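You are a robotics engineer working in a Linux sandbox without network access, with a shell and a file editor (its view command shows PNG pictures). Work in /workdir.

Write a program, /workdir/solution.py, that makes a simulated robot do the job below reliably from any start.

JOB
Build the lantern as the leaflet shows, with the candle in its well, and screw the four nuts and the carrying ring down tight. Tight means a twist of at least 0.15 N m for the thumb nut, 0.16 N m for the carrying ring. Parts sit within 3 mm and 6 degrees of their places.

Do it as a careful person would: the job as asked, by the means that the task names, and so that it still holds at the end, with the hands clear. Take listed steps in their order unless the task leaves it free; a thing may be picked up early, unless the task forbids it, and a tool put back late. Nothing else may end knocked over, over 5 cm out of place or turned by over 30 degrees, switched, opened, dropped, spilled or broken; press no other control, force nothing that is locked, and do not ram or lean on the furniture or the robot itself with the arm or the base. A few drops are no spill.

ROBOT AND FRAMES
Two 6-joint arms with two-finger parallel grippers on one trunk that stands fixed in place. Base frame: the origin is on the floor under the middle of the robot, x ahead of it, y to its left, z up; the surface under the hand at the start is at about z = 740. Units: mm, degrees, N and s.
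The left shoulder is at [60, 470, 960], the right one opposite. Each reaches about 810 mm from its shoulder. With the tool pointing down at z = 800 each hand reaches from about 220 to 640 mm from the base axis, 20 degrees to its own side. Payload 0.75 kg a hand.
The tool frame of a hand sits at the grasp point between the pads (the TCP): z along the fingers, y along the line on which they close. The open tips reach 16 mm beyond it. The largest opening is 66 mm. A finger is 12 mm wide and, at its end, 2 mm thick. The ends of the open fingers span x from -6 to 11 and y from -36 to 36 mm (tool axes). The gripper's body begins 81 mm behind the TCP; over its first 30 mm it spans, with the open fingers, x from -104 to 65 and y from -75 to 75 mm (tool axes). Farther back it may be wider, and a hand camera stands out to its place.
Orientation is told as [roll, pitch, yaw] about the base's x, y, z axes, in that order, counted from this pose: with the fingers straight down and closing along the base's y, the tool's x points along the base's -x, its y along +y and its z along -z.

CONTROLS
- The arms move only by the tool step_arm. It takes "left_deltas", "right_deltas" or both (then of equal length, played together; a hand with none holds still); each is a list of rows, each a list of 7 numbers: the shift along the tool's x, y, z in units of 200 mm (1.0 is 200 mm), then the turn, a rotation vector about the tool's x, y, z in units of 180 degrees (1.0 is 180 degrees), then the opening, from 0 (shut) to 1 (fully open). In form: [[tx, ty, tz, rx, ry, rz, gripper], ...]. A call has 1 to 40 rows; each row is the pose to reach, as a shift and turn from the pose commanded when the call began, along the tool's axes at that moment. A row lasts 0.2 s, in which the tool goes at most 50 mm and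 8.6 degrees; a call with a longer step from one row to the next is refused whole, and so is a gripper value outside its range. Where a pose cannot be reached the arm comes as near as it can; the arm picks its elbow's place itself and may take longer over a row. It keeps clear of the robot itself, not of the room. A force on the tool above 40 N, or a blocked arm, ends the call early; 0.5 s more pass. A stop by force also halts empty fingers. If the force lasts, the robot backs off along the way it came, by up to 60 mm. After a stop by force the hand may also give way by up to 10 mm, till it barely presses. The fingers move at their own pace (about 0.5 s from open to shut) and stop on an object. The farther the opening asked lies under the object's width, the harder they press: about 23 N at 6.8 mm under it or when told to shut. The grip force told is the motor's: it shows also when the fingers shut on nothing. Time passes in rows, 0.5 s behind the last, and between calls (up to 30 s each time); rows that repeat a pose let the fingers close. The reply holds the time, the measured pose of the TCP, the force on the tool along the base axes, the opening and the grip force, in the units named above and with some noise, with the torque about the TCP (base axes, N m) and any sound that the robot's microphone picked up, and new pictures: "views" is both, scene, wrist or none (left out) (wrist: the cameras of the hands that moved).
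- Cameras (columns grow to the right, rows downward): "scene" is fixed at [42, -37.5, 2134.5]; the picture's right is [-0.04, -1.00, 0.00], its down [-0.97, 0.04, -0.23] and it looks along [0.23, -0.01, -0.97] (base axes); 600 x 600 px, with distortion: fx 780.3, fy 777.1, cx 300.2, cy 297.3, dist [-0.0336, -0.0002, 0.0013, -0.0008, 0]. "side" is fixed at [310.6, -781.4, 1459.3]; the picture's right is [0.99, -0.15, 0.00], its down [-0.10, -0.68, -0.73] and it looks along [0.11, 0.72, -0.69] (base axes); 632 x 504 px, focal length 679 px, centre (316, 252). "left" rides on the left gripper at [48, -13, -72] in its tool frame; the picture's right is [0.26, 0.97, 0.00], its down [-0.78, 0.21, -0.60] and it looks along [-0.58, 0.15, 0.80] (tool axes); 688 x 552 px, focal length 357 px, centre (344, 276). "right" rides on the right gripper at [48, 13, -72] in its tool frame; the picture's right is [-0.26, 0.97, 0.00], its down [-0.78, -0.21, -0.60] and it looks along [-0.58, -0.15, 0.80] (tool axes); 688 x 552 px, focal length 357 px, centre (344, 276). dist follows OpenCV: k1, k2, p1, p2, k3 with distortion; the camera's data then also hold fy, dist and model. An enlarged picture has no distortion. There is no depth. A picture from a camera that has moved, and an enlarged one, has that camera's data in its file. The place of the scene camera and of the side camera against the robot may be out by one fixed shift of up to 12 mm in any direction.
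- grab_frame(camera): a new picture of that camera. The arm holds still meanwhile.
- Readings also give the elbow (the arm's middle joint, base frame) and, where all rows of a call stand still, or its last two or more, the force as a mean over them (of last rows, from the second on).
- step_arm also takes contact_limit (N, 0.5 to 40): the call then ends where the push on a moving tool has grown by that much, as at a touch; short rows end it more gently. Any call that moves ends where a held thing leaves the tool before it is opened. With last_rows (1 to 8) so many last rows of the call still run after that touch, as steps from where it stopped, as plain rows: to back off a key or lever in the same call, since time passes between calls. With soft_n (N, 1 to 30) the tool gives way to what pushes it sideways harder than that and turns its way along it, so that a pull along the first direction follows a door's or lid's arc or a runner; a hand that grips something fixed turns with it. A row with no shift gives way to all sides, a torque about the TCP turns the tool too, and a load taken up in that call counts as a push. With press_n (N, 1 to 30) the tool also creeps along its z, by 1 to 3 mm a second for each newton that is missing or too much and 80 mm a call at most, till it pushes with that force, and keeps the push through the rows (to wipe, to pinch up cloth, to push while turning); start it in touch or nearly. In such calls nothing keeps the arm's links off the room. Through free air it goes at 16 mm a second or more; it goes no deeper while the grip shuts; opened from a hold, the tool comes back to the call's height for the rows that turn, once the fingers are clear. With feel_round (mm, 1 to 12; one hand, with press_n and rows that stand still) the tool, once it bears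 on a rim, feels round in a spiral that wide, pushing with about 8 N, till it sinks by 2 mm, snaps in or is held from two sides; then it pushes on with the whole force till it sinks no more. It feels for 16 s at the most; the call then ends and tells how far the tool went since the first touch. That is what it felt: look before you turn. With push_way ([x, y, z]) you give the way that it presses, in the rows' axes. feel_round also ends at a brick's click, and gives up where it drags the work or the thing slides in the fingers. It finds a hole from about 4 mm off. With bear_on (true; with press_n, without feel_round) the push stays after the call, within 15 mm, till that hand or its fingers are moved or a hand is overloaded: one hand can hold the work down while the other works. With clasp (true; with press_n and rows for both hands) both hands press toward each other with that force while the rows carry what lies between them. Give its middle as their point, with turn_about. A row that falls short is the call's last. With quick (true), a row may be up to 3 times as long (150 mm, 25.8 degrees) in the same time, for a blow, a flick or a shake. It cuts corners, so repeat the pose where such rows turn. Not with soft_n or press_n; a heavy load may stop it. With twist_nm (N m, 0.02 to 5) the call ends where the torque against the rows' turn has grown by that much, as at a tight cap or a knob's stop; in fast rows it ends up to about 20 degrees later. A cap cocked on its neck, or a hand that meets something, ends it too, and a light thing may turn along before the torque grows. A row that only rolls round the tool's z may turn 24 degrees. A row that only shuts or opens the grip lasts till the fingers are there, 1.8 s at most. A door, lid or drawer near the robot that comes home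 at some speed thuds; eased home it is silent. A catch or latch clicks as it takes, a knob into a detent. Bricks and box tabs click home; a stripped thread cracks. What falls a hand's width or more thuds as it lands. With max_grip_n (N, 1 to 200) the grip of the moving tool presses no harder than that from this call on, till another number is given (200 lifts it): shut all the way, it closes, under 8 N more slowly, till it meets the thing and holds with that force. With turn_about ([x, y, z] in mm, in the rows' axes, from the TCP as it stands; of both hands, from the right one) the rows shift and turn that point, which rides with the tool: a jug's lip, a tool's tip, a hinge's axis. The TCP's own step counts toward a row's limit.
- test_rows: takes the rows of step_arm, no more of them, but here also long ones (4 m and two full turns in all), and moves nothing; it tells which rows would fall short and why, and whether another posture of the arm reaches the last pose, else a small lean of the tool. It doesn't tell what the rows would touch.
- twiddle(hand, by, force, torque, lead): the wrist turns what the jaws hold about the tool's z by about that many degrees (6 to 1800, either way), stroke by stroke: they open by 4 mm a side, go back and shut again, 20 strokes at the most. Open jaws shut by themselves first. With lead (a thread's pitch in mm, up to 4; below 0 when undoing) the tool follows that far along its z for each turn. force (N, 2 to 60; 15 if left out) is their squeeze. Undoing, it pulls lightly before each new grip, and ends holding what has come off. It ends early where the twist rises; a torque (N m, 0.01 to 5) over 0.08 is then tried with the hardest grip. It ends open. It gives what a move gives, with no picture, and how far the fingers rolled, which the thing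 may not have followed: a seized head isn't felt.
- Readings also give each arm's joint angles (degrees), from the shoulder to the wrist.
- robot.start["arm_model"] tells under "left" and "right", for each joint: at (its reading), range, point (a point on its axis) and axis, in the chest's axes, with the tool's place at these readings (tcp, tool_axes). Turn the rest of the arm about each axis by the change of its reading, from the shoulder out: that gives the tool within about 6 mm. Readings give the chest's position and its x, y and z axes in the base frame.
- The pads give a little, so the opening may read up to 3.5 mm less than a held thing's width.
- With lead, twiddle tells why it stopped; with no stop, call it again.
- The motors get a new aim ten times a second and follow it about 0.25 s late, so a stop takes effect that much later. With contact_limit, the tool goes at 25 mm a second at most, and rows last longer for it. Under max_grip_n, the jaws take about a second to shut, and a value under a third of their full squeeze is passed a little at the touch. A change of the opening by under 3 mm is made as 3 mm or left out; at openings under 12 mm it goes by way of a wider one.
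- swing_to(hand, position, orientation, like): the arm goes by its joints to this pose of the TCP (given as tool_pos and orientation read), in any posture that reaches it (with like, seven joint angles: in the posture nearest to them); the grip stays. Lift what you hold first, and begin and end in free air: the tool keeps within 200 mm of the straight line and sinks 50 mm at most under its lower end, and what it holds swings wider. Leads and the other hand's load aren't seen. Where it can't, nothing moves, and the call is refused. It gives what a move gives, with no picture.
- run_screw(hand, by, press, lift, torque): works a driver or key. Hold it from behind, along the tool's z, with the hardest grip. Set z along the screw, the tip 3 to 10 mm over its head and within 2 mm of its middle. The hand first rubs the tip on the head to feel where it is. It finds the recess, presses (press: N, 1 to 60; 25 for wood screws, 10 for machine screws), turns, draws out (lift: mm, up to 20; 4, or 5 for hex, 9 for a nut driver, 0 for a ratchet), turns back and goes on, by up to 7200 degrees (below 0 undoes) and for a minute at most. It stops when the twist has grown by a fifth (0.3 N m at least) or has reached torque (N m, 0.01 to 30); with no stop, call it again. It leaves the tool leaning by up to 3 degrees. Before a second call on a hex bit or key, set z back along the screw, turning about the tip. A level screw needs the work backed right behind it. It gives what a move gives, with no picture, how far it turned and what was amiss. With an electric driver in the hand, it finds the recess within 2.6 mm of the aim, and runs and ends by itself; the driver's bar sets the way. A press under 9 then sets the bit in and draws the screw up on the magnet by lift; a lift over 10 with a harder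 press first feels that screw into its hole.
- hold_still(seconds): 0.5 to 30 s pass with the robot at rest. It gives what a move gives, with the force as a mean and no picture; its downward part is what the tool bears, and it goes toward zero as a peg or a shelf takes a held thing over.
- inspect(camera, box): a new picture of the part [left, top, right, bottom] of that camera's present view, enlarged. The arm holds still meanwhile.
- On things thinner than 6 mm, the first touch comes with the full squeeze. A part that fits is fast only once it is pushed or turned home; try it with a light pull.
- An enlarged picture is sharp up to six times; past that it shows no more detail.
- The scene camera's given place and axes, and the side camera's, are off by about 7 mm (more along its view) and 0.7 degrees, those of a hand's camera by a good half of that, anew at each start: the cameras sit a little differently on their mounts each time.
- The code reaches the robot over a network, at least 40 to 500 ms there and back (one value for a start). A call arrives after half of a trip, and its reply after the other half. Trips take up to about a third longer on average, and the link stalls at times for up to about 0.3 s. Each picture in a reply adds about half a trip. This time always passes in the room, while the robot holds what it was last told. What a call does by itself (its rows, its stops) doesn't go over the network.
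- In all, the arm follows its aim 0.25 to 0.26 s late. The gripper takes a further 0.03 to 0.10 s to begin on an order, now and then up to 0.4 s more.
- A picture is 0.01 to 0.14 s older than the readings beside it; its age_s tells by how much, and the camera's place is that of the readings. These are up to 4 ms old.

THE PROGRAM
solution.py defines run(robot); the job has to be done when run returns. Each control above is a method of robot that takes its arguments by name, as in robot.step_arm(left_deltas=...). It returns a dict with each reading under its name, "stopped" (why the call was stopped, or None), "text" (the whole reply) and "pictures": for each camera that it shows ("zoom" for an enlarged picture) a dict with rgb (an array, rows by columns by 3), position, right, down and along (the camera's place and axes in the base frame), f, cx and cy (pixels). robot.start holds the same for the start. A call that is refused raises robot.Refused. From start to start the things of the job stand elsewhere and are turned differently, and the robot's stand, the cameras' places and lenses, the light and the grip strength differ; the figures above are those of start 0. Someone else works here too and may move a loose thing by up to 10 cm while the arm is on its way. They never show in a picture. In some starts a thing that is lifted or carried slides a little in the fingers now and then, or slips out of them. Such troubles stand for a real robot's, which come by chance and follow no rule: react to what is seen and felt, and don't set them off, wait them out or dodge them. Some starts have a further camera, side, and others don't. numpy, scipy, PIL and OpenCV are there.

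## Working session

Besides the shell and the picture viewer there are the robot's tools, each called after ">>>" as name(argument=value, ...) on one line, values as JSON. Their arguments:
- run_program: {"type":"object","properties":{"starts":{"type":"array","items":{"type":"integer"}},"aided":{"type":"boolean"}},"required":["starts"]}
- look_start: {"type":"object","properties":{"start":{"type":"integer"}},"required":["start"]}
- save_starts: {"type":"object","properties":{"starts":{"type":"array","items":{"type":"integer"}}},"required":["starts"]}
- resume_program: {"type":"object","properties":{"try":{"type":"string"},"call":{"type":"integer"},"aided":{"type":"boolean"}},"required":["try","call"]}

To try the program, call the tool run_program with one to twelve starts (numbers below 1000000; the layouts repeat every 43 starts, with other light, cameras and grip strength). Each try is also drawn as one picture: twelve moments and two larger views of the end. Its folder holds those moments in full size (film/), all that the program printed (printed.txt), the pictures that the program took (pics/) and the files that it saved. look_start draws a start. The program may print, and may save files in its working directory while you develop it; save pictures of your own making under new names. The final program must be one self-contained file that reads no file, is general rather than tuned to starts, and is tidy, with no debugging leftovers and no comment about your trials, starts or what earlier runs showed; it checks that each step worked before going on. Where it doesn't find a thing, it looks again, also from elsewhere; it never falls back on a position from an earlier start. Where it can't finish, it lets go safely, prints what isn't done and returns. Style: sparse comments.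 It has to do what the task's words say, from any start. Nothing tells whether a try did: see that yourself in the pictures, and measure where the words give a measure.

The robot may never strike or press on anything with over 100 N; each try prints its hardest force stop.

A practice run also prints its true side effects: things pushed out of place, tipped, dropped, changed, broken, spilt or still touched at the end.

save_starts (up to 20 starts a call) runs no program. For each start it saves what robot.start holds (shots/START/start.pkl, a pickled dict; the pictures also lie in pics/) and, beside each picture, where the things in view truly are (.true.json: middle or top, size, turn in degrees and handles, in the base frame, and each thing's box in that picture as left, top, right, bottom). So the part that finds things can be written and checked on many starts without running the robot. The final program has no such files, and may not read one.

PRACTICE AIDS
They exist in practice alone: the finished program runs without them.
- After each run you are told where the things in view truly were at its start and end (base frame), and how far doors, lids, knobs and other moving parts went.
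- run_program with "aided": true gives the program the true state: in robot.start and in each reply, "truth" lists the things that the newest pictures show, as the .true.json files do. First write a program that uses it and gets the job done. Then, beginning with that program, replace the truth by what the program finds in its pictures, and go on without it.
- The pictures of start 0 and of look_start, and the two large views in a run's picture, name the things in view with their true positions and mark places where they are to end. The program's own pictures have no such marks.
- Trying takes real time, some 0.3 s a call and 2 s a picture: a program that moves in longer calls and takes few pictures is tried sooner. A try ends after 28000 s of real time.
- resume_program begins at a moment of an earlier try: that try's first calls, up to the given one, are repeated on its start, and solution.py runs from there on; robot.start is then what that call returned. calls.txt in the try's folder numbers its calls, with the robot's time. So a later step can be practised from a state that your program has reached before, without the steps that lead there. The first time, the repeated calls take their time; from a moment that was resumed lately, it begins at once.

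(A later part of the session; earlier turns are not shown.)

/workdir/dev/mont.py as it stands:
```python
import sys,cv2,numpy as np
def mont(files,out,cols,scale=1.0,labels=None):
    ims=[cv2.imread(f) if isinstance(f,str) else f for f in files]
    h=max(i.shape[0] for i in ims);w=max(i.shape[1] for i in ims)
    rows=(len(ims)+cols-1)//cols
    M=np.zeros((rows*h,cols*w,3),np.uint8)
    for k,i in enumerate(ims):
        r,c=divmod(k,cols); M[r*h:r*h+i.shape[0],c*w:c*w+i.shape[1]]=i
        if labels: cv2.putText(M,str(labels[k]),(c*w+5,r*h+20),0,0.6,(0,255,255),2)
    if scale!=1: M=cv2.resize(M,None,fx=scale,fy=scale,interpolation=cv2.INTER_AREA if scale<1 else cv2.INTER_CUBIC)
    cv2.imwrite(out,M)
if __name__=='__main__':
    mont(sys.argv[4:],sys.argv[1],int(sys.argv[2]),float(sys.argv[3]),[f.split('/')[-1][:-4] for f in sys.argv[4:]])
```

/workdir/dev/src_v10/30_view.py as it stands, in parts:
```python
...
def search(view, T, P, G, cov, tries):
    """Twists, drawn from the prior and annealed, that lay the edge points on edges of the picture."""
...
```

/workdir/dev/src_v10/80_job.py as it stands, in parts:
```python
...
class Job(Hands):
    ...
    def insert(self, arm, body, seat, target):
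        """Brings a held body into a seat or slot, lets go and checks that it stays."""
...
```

```bash
cd /workdir; cat > dev/around.py <<'EOF'
import sys,glob,os,re
sys.path.insert(0,'/workdir/dev')
from mont import mont
run,a,b=sys.argv[1],int(sys.argv[2]),int(sys.argv[3])
fs=sorted([f for f in glob.glob(f'/workdir/runs/{run}/pics/*.png') if a<=int(os.path.basename(f).split('_')[0])<=b],key=lambda f:int(os.path.basename(f).split('_')[0]))
if len(sys.argv)>6: fs=[f for f in fs if not re.search(sys.argv[6],f)]
print([os.path.basename(f) for f in fs])
mont(fs,'/workdir/view/a.png',int(sys.argv[4]),float(sys.argv[5]),[os.path.basename(f)[:-4] for f in fs])
EOF
python3 dev/around.py 039_start56 75 135 4 0.55
```

```text
['084_right.png', '091_right.png', '097_left.png', '100_right.png', '101_left.png', '117_left.png', '118_right.png', '121_scene.png', '122_zoom.png', '124_right.png', '131_right.png', '135_right.png']
```

View /workdir/view/a.png

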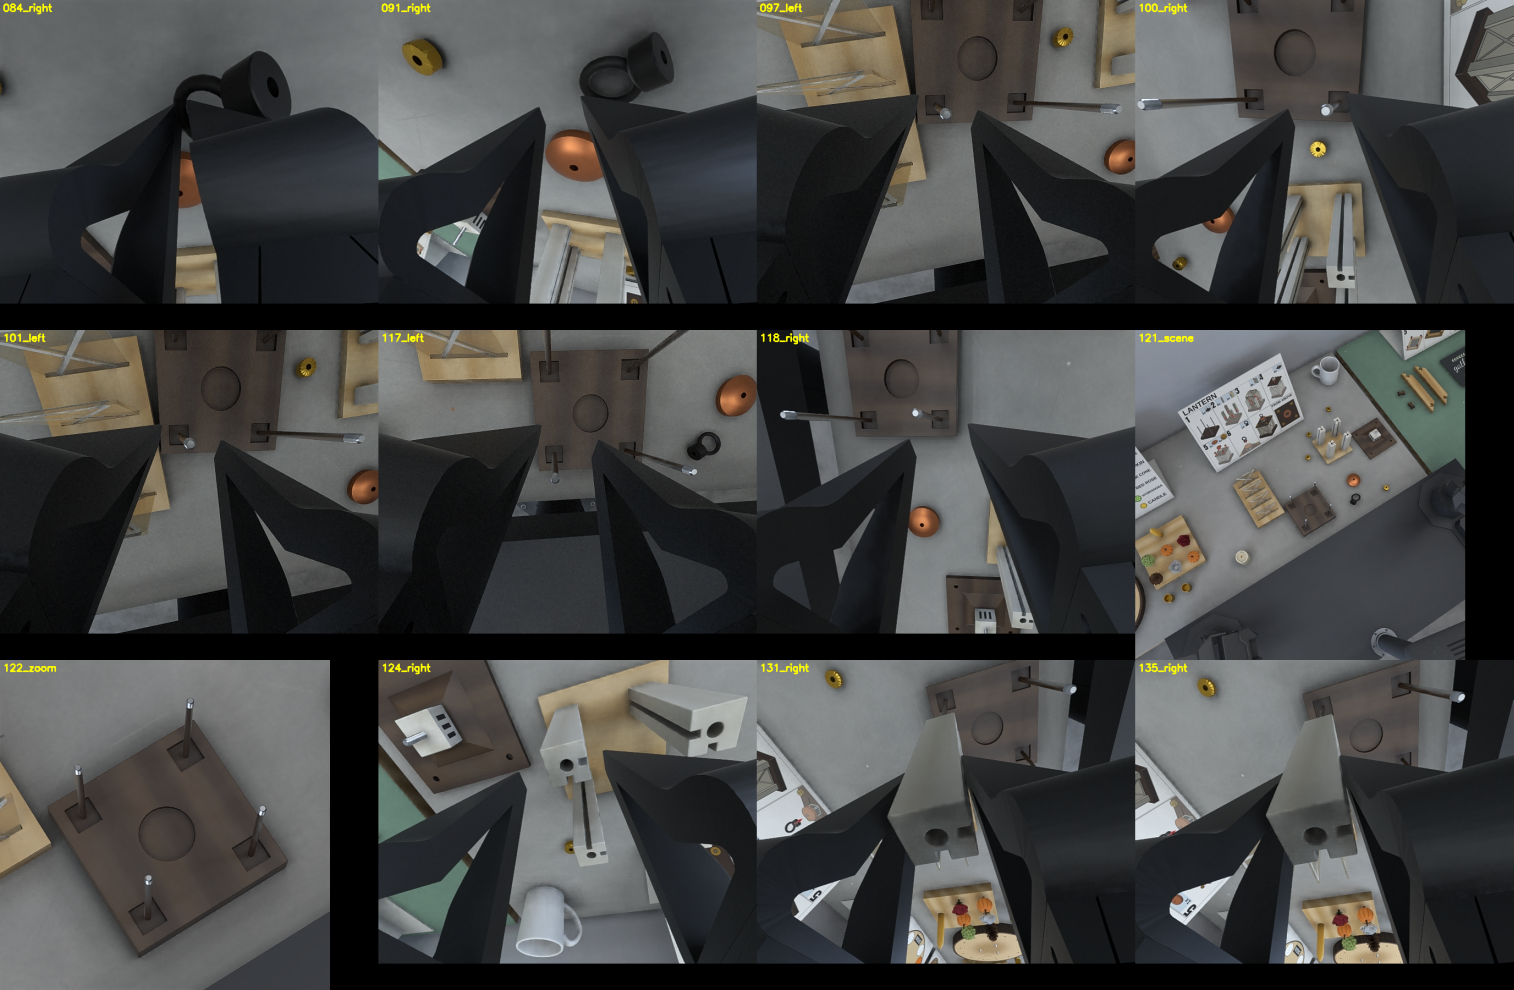

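```bash
cd /workdir; python3 dev/around.py 039_start56 405 480 5 0.45 zoom
```

```text
['405_right.png', '406_left.png', '410_right.png', '416_right.png', '418_right.png', '422_right.png', '424_right.png', '426_right.png', '430_right.png', '432_right.png', '435_scene.png', '437_scene.png', '440_right.png', '442_right.png', '452_scene.png', '454_scene.png', '458_right.png', '460_right.png', '466_right.png', '471_right.png', '473_right.png', '475_right.png', '480_right.png']
```

View /workdir/view/a.png

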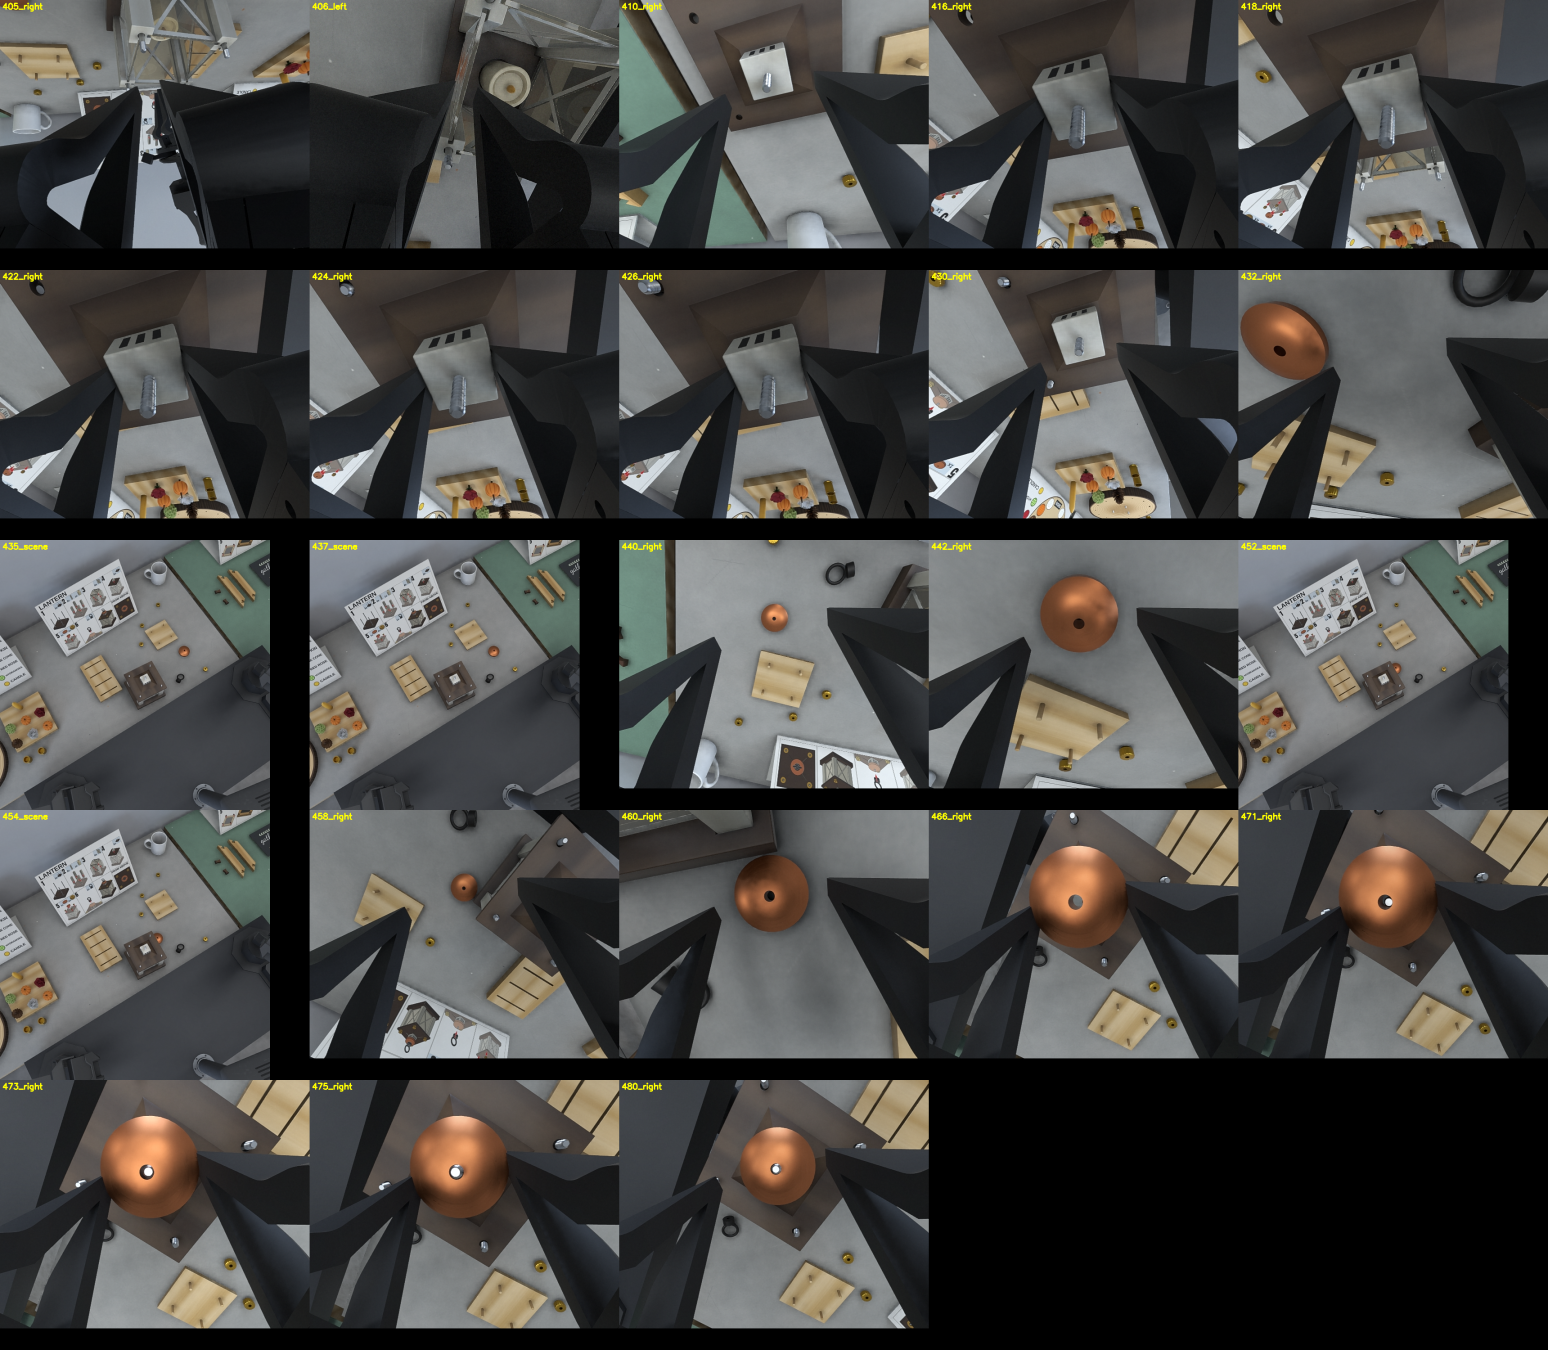

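```bash
cd /workdir; python3 dev/around.py 039_start56 1270 1375 6 0.4 zoom
```

```text
['1275_right.png', '1278_right.png', '1290_scene.png', '1292_scene.png', '1297_right.png', '1299_right.png', '1301_right.png', '1310_right.png', '1311_left.png', '1318_scene.png', '1320_scene.png', '1324_right.png', '1326_right.png', '1336_right.png', '1348_right.png', '1361_right.png', '1372_right.png']
```

View /workdir/view/a.png

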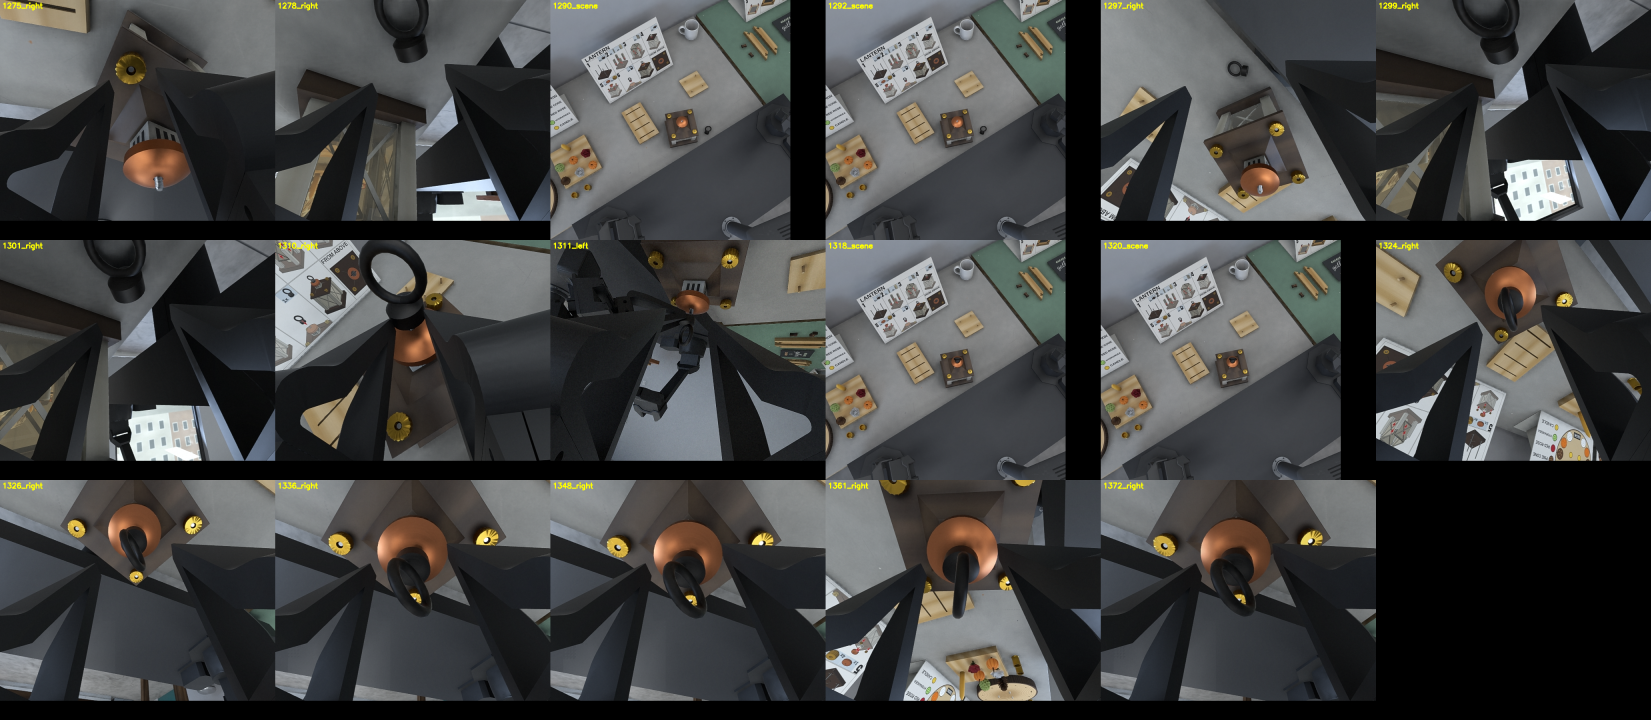

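```bash
cd /workdir; python3 dev/around.py 039_start60 222 300 6 0.4 zoom; cp view/a.png view/b.png; python3 dev/around.py 039_start66 1440 1510 6 0.4 zoom; cp view/a.png view/c.png;  python3 dev/around.py 039_start125 40 100 6 0.4 zoom; cp view/a.png view/d.png; python3 dev/around.py 039_start83 50 95 6 0.4 zoom
```

```text
['223_right.png', '227_right.png', '231_left.png', '241_scene.png', '243_scene.png', '246_left.png', '248_left.png', '259_scene.png', '261_scene.png', '264_left.png', '266_left.png', '273_left.png', '278_left.png', '280_left.png', '284_left.png', '286_left.png', '296_right.png', '297_left.png']
['1457_right.png', '1460_right.png', '1469_scene.png', '1471_scene.png', '1474_right.png', '1476_right.png', '1478_right.png', '1484_right.png', '1490_right.png', '1492_right.png', '1499_right.png', '1500_left.png', '1504_right.png', '1505_left.png', '1509_right.png', '1510_left.png']
['040_right.png', '041_right.png', '043_right.png', '044_right.png', '047_right.png', '048_right.png', '051_scene.png', '052_side.png', '054_right.png', '057_right.png', '060_right.png', '064_scene.png', '066_scene.png', '070_right.png', '079_right.png', '086_right.png', '090_right.png', '099_right.png']
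['052_right.png', '059_right.png', '066_right.png', '069_right.png', '073_scene.png', '075_scene.png', '079_right.png', '082_right.png', '089_right.png']
```

View /workdir/view/b.png

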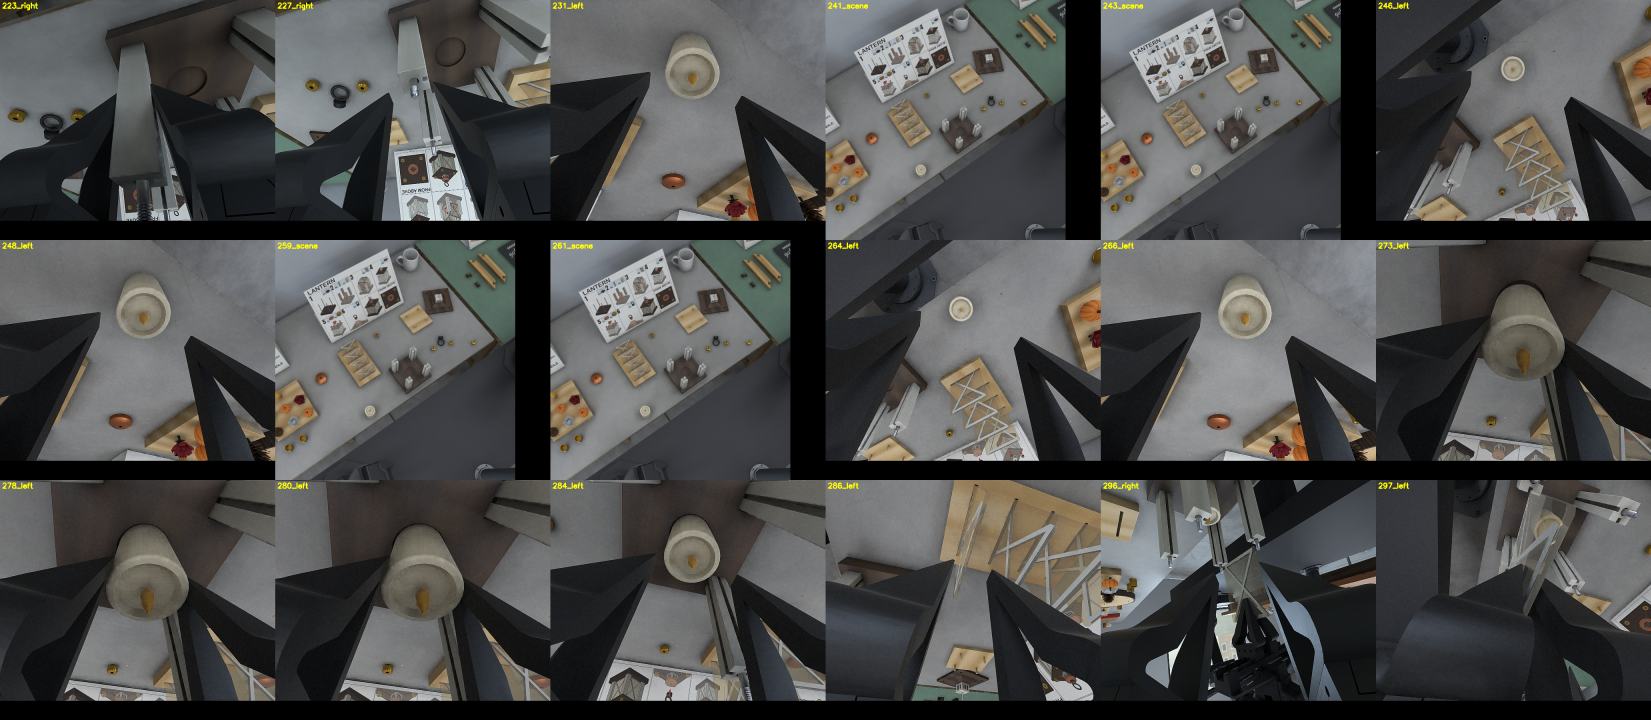

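View /workdir/view/c.png

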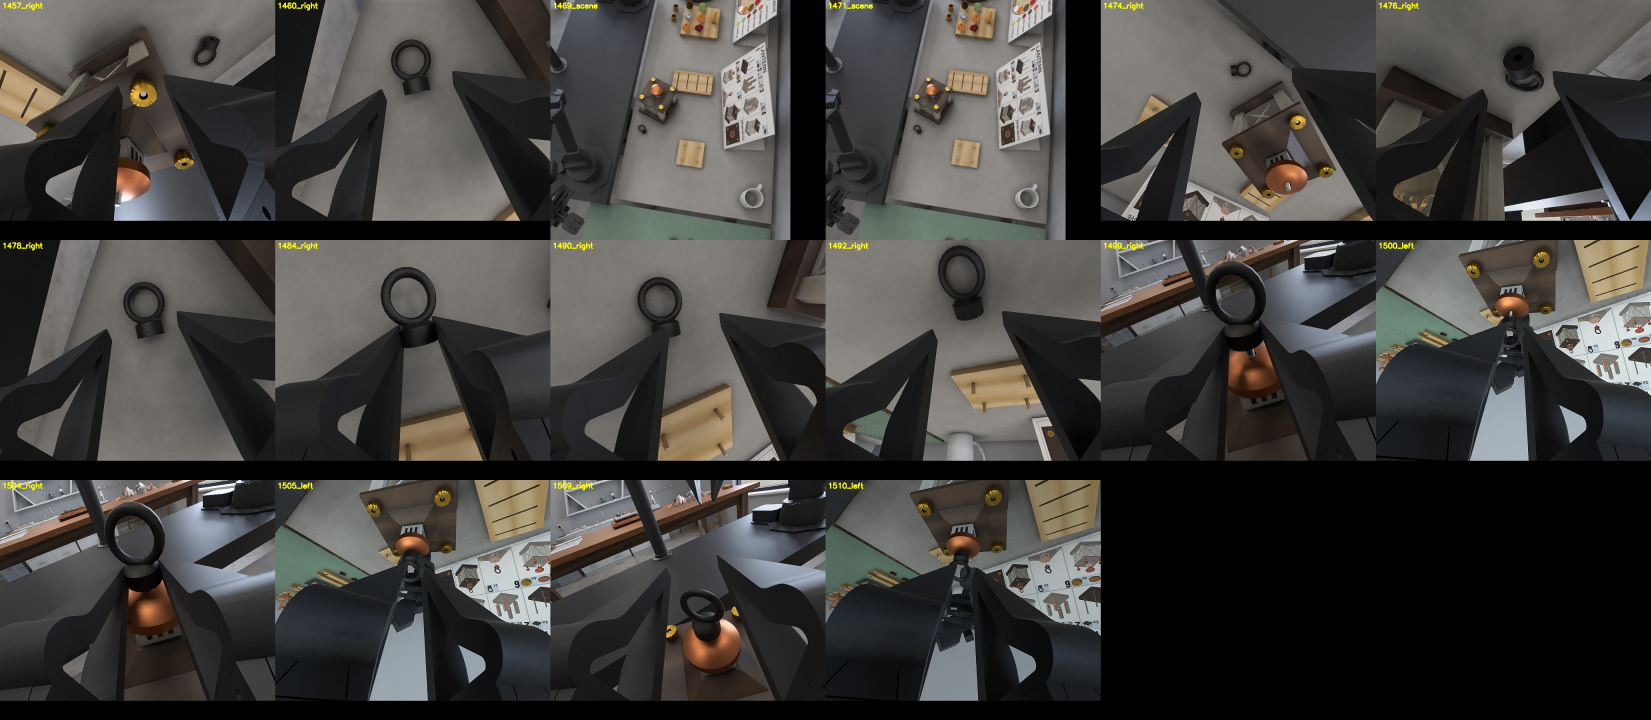

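View /workdir/view/d.png

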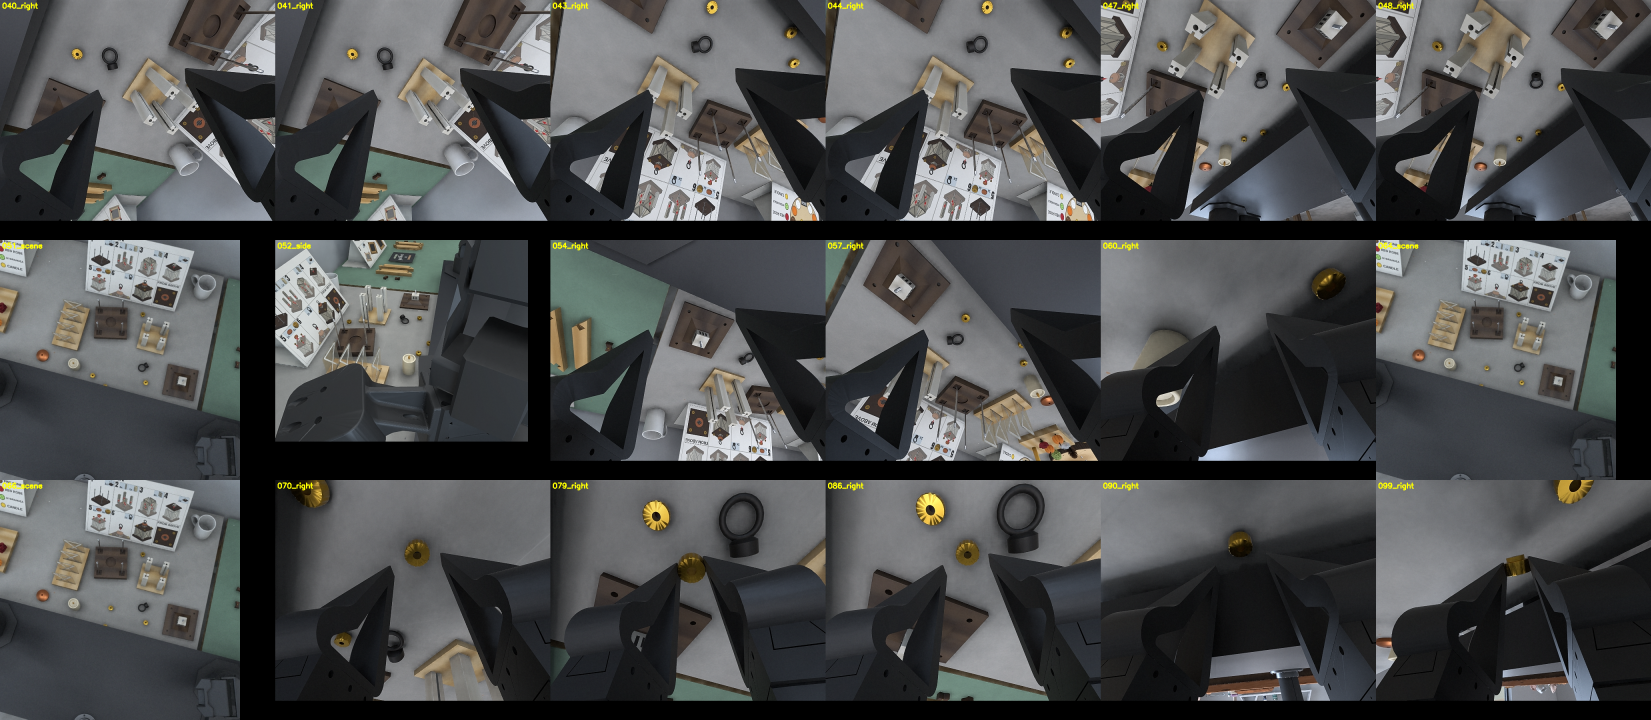

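View /workdir/view/a.png

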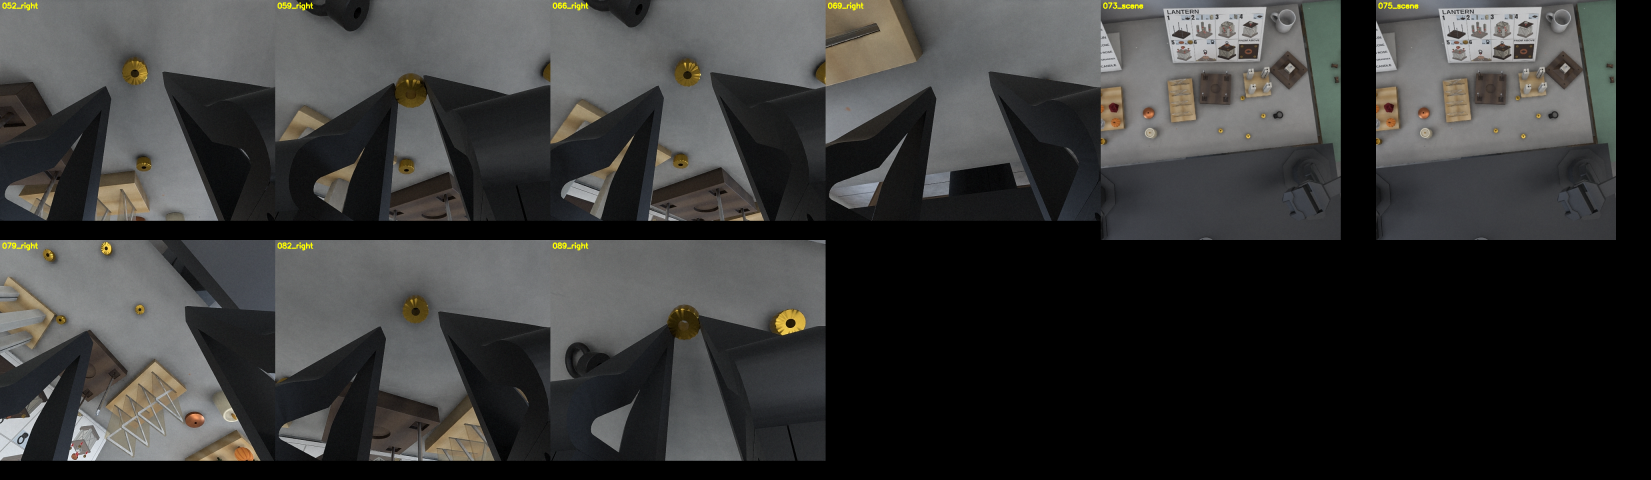

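```bash
cd /workdir; grep -n hold_still runs/039_start125/calls.txt | head -2; python3 dev/around.py 039_start125 100 215 7 0.34 zoom
```

```text
573:573 947.3 s hold_still
574:574 948.4 s hold_still
['106_right.png', '110_left.png', '114_right.png', '115_left.png', '130_left.png', '131_right.png', '135_right.png', '143_right.png', '148_right.png', '150_right.png', '152_right.png', '158_right.png', '160_right.png', '165_right.png', '169_left.png', '176_left.png', '181_left.png', '183_left.png', '185_left.png', '187_left.png', '193_left.png', '195_left.png', '199_left.png', '203_right.png', '212_right.png']
```

View /workdir/view/a.png

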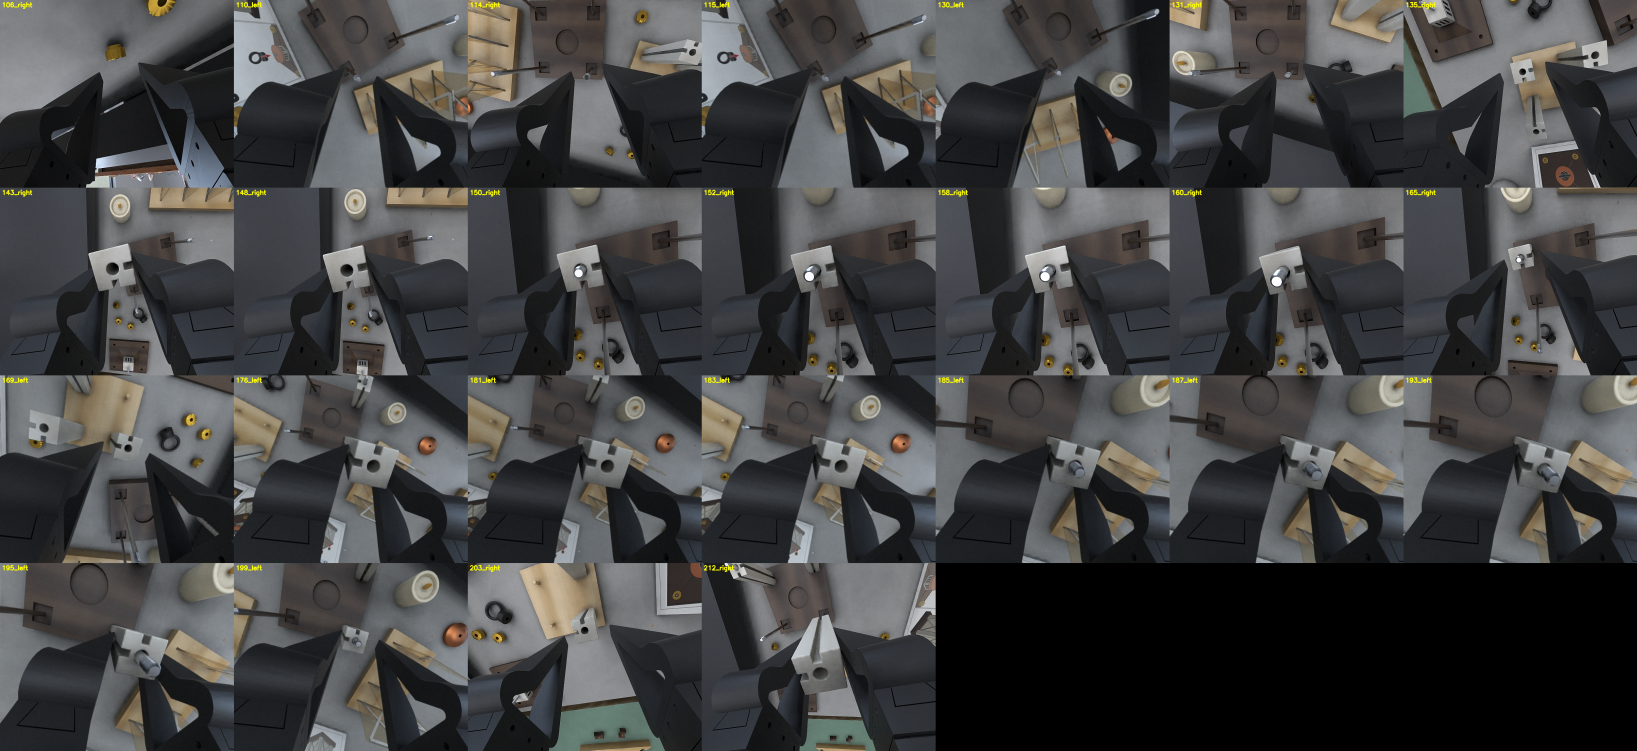

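```bash
cd /workdir; sed -n 48,72p runs/039_start125/calls.txt; cat runs/039_start125/pics/060_right.json; echo; python3 dev/mont.py view/a.png 3 0.8 runs/039_start125/pics/051_scene.png runs/039_start125/pics/060_right.png runs/039_start125/pics/064_scene.png;  cat dev/drv_full.py; cat dev/build.sh; ls dev dev/src
```

```text
48 71.5 s step_arm
49 71.5 s grab_frame
50 79.5 s step_arm
51 80.3 s step_arm
52 80.4 s grab_frame
53 80.5 s inspect
54 80.8 s grab_frame
55 81.1 s inspect
56 92.4 s step_arm
57 92.4 s grab_frame
58 93.6 s step_arm
59 94.6 s step_arm
60 95.6 s step_arm
61 96.6 s step_arm
62 97.8 s step_arm
63 98.9 s step_arm
64 101.1 s step_arm
65 101.2 s grab_frame
66 102.8 s step_arm
67 104.4 s step_arm
68 105.1 s step_arm
69 106.3 s step_arm
70 107.5 s step_arm
71 107.6 s grab_frame
72 116.2 s step_arm
{"position": [270.5, 48.3, 850.8], "right": [-0.6977, -0.709, 0.1033], "down": [-0.4177, 0.5196, 0.7454], "along": [-0.5821, 0.4769, -0.6587], "f": 356.8, "cx": 344.0, "cy": 276.0, "age_s": 0.095}
import sys; sys.path.insert(0,'/workdir/dev')
from hj import *
def run(robot):
    D.left=12
    finish(begin(robot))
#!/bin/bash
cat /workdir/dev/src/*.py > /workdir/dev/sol.py
dev:
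__pycache__
around.py
build.sh
cal.pkl
chaos.py
col.pkl
dims.py
drv_chaos.py
drv_full.py
dry.py
dryall.sh
h.py
hj.py
ld.py
lg
lib0.py
mont.py
mv
p1.py
plot.py
sol.py
src
src_v1
src_v10
src_v2
src_v3
src_v4
src_v5
src_v6
src_v7
src_v8
src_v9
t1.py
t10.py
t11.py
t12.py
t13.py
t14.py
t2.py
t20.py
t21.py
t22.py
t23.py
t24.py
t25.py
t3.py
t30.py
t4.py
t5.py
t6.py
t7.py
t8.py
t9.py
tab.py
tq.py
vis0.py
x_torque.py

dev/src:
10_geom.py
20_shapes.py
30_view.py
40_world.py
45_find.py
50_arm.py
60_plan.py
70_hands.py
80_job.py
```

View /workdir/view/a.png

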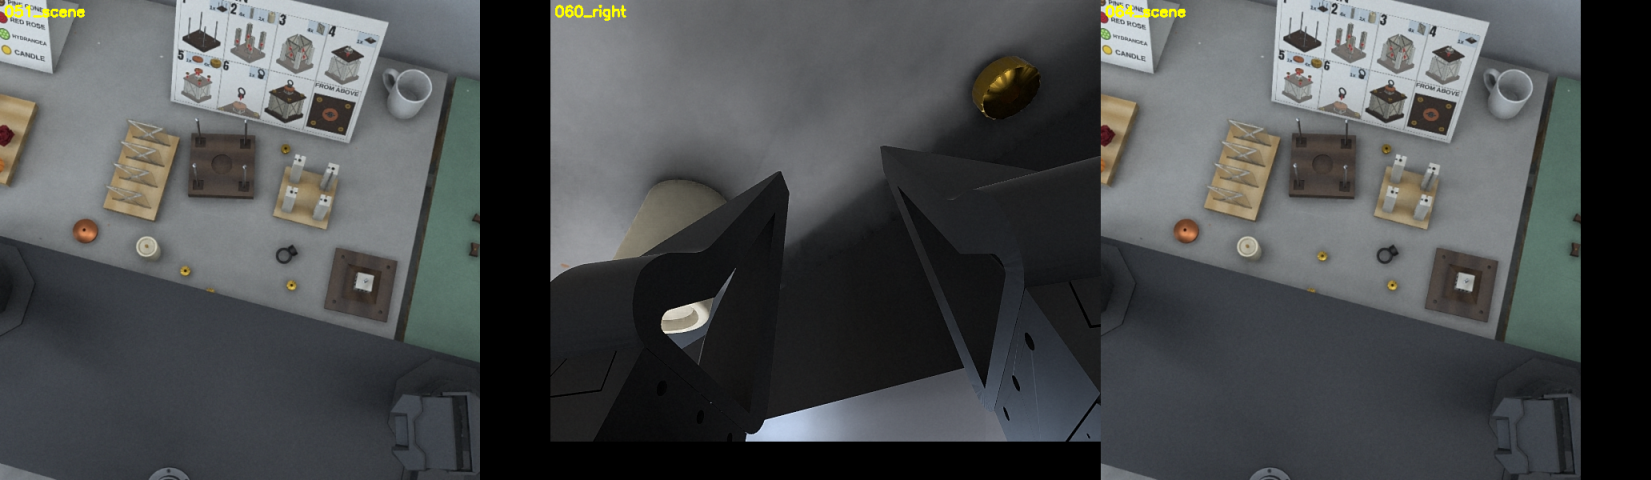

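```bash
cd /workdir; ls runs/039_start125/pics/*.png | xargs -n1 basename | sort -V | awk -F_ '$1<112' | tr '\n' ' '; echo; awk '$1<=112 && $4!="step_arm"{printf "%s:%s ",$1,$4}' runs/039_start125/calls.txt; echo; sed -n 84,112p runs/039_start125/calls.txt; for k in 090 099 106; do cat runs/039_start125/pics/${k}_right.json; echo; done; python3 dev/mont.py view/a.png 3 0.8 runs/039_start125/pics/{090,099,106}_right.png; cat dev/hj.py
```

```text
000_left.png 000_right.png 000_scene.png 000_side.png 003_scene.png 004_side.png 005_zoom.png 006_zoom.png 007_zoom.png 008_zoom.png 009_zoom.png 010_zoom.png 012_zoom.png 013_zoom.png 014_zoom.png 015_zoom.png 016_zoom.png 017_zoom.png 018_zoom.png 019_zoom.png 020_zoom.png 021_zoom.png 022_zoom.png 024_zoom.png 027_left.png 028_left.png 030_left.png 031_left.png 034_left.png 035_left.png 040_right.png 041_right.png 043_right.png 044_right.png 047_right.png 048_right.png 051_scene.png 052_side.png 054_right.png 057_right.png 060_right.png 064_scene.png 065_zoom.png 066_scene.png 067_zoom.png 070_right.png 079_right.png 086_right.png 090_right.png 099_right.png 106_right.png 110_left.png 
2:grab_frame 3:grab_frame 4:inspect 5:inspect 6:inspect 7:inspect 8:inspect 9:inspect 10:inspect 11:inspect 12:inspect 13:inspect 14:inspect 15:inspect 16:inspect 17:inspect 18:inspect 19:inspect 20:inspect 21:inspect 23:grab_frame 24:grab_frame 26:grab_frame 27:grab_frame 29:grab_frame 30:grab_frame 33:grab_frame 34:grab_frame 36:grab_frame 37:grab_frame 39:grab_frame 40:grab_frame 42:grab_frame 43:grab_frame 45:grab_frame 47:grab_frame 49:grab_frame 52:grab_frame 53:inspect 54:grab_frame 55:inspect 57:grab_frame 65:grab_frame 71:grab_frame 74:grab_frame 82:grab_frame 88:grab_frame 91:grab_frame 94:grab_frame 95:grab_frame 109:grab_frame 110:grab_frame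 
84 133.1 s step_arm
85 133.9 s step_arm
86 136.3 s step_arm
87 137.5 s step_arm
88 137.6 s grab_frame
89 153.0 s step_arm
90 159.0 s step_arm
91 159.1 s grab_frame
92 166.9 s step_arm
93 168.1 s step_arm
94 168.2 s grab_frame
95 168.4 s grab_frame
96 169.9 s step_arm
97 170.9 s step_arm
98 171.9 s step_arm
99 172.9 s step_arm
100 174.0 s step_arm
101 175.2 s step_arm
102 182.8 s step_arm
103 183.6 s step_arm
104 184.4 s step_arm
105 185.6 s step_arm
106 186.4 s step_arm
107 187.5 s step_arm
108 188.9 s step_arm
109 189.0 s grab_frame
110 189.3 s grab_frame
111 194.8 s step_arm
112 202.2 s step_arm
{"position": [266.8, 14.7, 843.6], "right": [-0.2333, -0.9655, 0.1153], "down": [-0.4619, 0.2143, 0.8607], "along": [-0.8557, 0.1476, -0.496], "f": 356.8, "cx": 344.0, "cy": 276.0, "age_s": 0.076}
{"position": [298.2, -127.9, 837.0], "right": [-0.692, -0.7115, 0.1226], "down": [-0.281, 0.4217, 0.8621], "along": [-0.665, 0.5621, -0.4918], "f": 356.8, "cx": 344.0, "cy": 276.0, "age_s": 0.094}
{"position": [297.5, -128.9, 844.5], "right": [-0.692, -0.7096, 0.1326], "down": [-0.2776, 0.4311, 0.8585], "along": [-0.6664, 0.5572, -0.4953], "f": 356.8, "cx": 344.0, "cy": 276.0, "age_s": 0.09}
# dev harness for the Job: logging, overlays, checkpoints
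from h import *
import functools,os,traceback,glob
class D: robot=None; job=None; fits=[]; truth=None; n0=0; save=True; depth=0; plans=False; left=99
def L(*a): D.robot and D.robot.note('  '*D.depth+' '.join(str(x) for x in a))
_m=World.measure
def measure(s,view,camera,bodies,*a,**k):
    f=_m(s,view,camera,bodies,*a,**k); f.body=bodies[0]; f.n=len(bodies); D.fits.append(f); return f
World.measure=measure
def fs(f): return f"{f.body.kind}{'+' if f.n>1 else ''}:{f.share:.2f}/{f.count}{'' if f.good else '!'}{f'(s{f.surprise:.0f})' if f.surprise>14 else ''}"
def jpg(view,fits,name):
    overlay(view,fits,name+'.jpg')
def true_of(b):
    c=[t for k,T,t in true_poses(D.robot.truth or []) if k==b.kind]
    if not c: return ''
    t=min(c,key=lambda t:norm(np.array(t['centre'])-b.middle)); return f"true {t['centre']} z{t['foot_top_z'][0]} y{t['yaw']:.0f} t{t['tilt']}"
_look=Hands.look
def look_(s,arm,*w,**k):
    D.fits=[]; r=_look(s,arm,*w,**k); jpg(arm.view,D.fits,f'v{D.robot.n:04d}')
    o=f"LOOK {arm.hand[0]} v{D.robot.n} {' '.join(fs(f) for f in D.fits if (f.count>12 and not(f.good and f.body.kind in('rack','board'))) or f.body in w)}"
    for b in w[-1:]:
        seats=[x for x in s.seats.get(b.kind,[]) if x.parent.found]
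        x=min(seats,key=lambda x:norm(x.T[:2,3]-b.p[:2])) if seats else None
        o+=f" | miss {np.round(x.miss(b),1).tolist()}" if x and norm(x.T[:2,3]-b.p[:2])<25 else f" | at {np.round(b.middle,1).tolist()} y{yaw_of(b.T):.0f}"
        o+=' '+true_of(b)
    if len(w)>1 and w[0].kind=='base': o+=' B'+true_of(w[0])[5:].replace('z740.0 ','')
    L(o); return r
Hands.look=look_
_disc=Sight.discover
def disc(s,body,*a,**k):
    D.fits=[]; r=_disc(s,body,*a,**k); L('DISCOVER',body.kind,r,np.round(body.middle).tolist(),*map(fs,D.fits)); return r
Sight.discover=disc
_id=Sight.identifies
def id_(s,body,*a,**k):
    D.fits=[]; r=_id(s,body,*a,**k); L('IDENTIFY',body.kind,r,np.round(body.middle).tolist(),f'lean {lean_of(body.T):.0f} v{D.robot.n if D.robot else 0}',*map(fs,D.fits),true_of(body) if D.robot else ''); return r
Sight.identifies=id_
def traced(cls,name):
    f=getattr(cls,name)
    @functools.wraps(f)
    def g(s,*a,**k):
        L('>',name,*[x if isinstance(x,str) else getattr(x,'kind',None) or getattr(x,'hand',None) or '' for x in a]); D.depth+=1
        try: return f(s,*a,**k)
        except Trouble as e:
            if not getattr(e,'told',0): e.told=1; L('TROUBLE',e); D.robot and print(f"#{D.robot.n} t{D.robot.t:.0f} trouble in {name}: {e}"); D.left-=5 if isinstance(e,Lost) else 1
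            if D.left<=0: raise KeyboardInterrupt
            raise
        finally: D.depth-=1
    setattr(cls,name,g)
for n in 'survey calibrate install peek make_room make_way enter lower screw ferry stand_by move_base recover put_back set_down free_hands search examine'.split():
    for c in(Hands,Job):
        if n in c.__dict__: traced(c,n)
_pm=sol.plan_move
def pm(arms,body,T,*a,**k):
    t=time.time(); m=_pm(arms,body,T,*a,**k)
    if D.robot and m and D.plans: L(f'PLAN {body.kind} {m.arm.hand} cost {m.cost:.1f} tilt {180-lean_of(T@m.taken):.0f}/{180-lean_of(m.target@m.held):.0f} spot {np.round(apply(m.held,PAD)).tolist()} to {np.round(m.target[:3,3]).tolist()} {time.time()-t:.1f}s')
    return m
sol.plan_move=pm
_fetch=Hands.reach_for
def fetch_(s,m,body):
    L(f'PLAN {body.kind} {m.arm.hand} cost {m.cost:.1f} tilt {180-lean_of(body.T@m.taken):.0f}/{180-lean_of(m.target@m.held):.0f} camz {(m.target@m.held)[2,0]:.2f} w{m.width} spot {np.round(apply(m.held,PAD)).tolist()} to {np.round(m.target[:3,3]).tolist()}'); return _fetch(s,m,body)
Hands.reach_for=fetch_
_tg=Job.tighten
def tg(arm):
    r=_tg(arm); L(f'TIGHTEN {r:.3f}'); D.tq.append(round(float(r),2)); return r
Job.tighten=staticmethod(tg); D.tq=[]
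_rg=Hands.read_grooves
def rg(s,*a):
    l=a[0].local; _rg(s,*a)
    if a[0].local is not l and s.surveyed: L('GROOVES changed')
Hands.read_grooves=rg
_adv=Job.advance
def adv(s):
    tag=s.unfinished()[0].kind if s.home is not None else 'prep'; _adv(s); checkpoint(s,tag)
    if D.stop and D.stop(s): raise KeyboardInterrupt
Job.advance=adv; D.stop=None
class Rec(Logged):
    truth=None; t=0
    def __getattr__(s,name):
        f=Logged.__getattr__(s,name)
        def call(**k):
            r=f(**k); s.truth=r.get('truth',s.truth); s.t=r.get('time_s',s.t); return r
        return call
def bind(job,robot):
    job.robot=robot
    for a in job.arms: a.robot=robot
def checkpoint(job,tag):
    r=job.robot; bind(job,None); v=[a.view for a in job.arms]
    for a in job.arms: a.view=None
    pickle.dump(job,open(f'ck{r.n}.pkl','wb')); bind(job,r)
    for a,x in zip(job.arms,v): a.view=x
    L(f'CHECKPOINT {r.n} t{r.t} {tag}')
def upgrade(job):
    for k,g in job.world.parts.items():
        for b in g:
            b.shape=SHAPES[k]
            if not hasattr(b,'pinch'): b.pinch=None
            if not hasattr(b,'ferried'): b.ferried=0
            if not hasattr(b,'fumbles'): b.fumbles=[]
    for d in(job.world.seats,job.world.slots):
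        for g in d.values():
            for s in g: s.leeway=6.0 if s.kind=='pane' else 2.9
    if not hasattr(job,'home'): job.home=job.base.T if job.sited else None
    if not hasattr(job,'area'): job.area=AREA
    return job
def begin(robot,ck=None):
    D.robot=robot=Rec(robot)
    if ck:
        job=pickle.load(open(f'/workdir/runs/{ck[0]}/ck{ck[1]}.pkl','rb')); bind(job,robot); robot.n=ck[1]
        upgrade(job)
    else: job=Job(robot)
    D.job=job; return job
def cal(job):
    for a in job.arms: L('CAL',a.hand,a.joints.offsets,'wrist',untwist(a.wrist.local),'cam',untwist(inv(a.mount)@a.camera.local))
def scene_overlay(job,name='scene.jpg',cam='scene'):
    s=job.sight(cam); im=s.view.rgb[...,::-1].copy()
    for b in job.world.bodies: draw(im,s.view,s.camera,b)
    cv2.imwrite(name,im)

def finish(job,stop=None):
    D.stop=stop
    import builtins; sol.print=lambda *a,**k:(None if getattr(a[0],'told',0) else builtins.print(*a))
    try: job.build(); print('DONE' if not job.unfinished() else 'NOT DONE '+job.unfinished()[0].kind,f't{D.robot.t:.0f}',D.tq)
    except KeyboardInterrupt: print('stopped')
    except Exception as e: L(traceback.format_exc()); print(repr(e))
    cal(job); L('CPU',time.process_time())
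def resync(job,robot,n):
    job.robot.n=n
    for a in job.arms: a.read(robot.start); a.aim=a.q.copy(); a.opening=min(a.gap,66)
```

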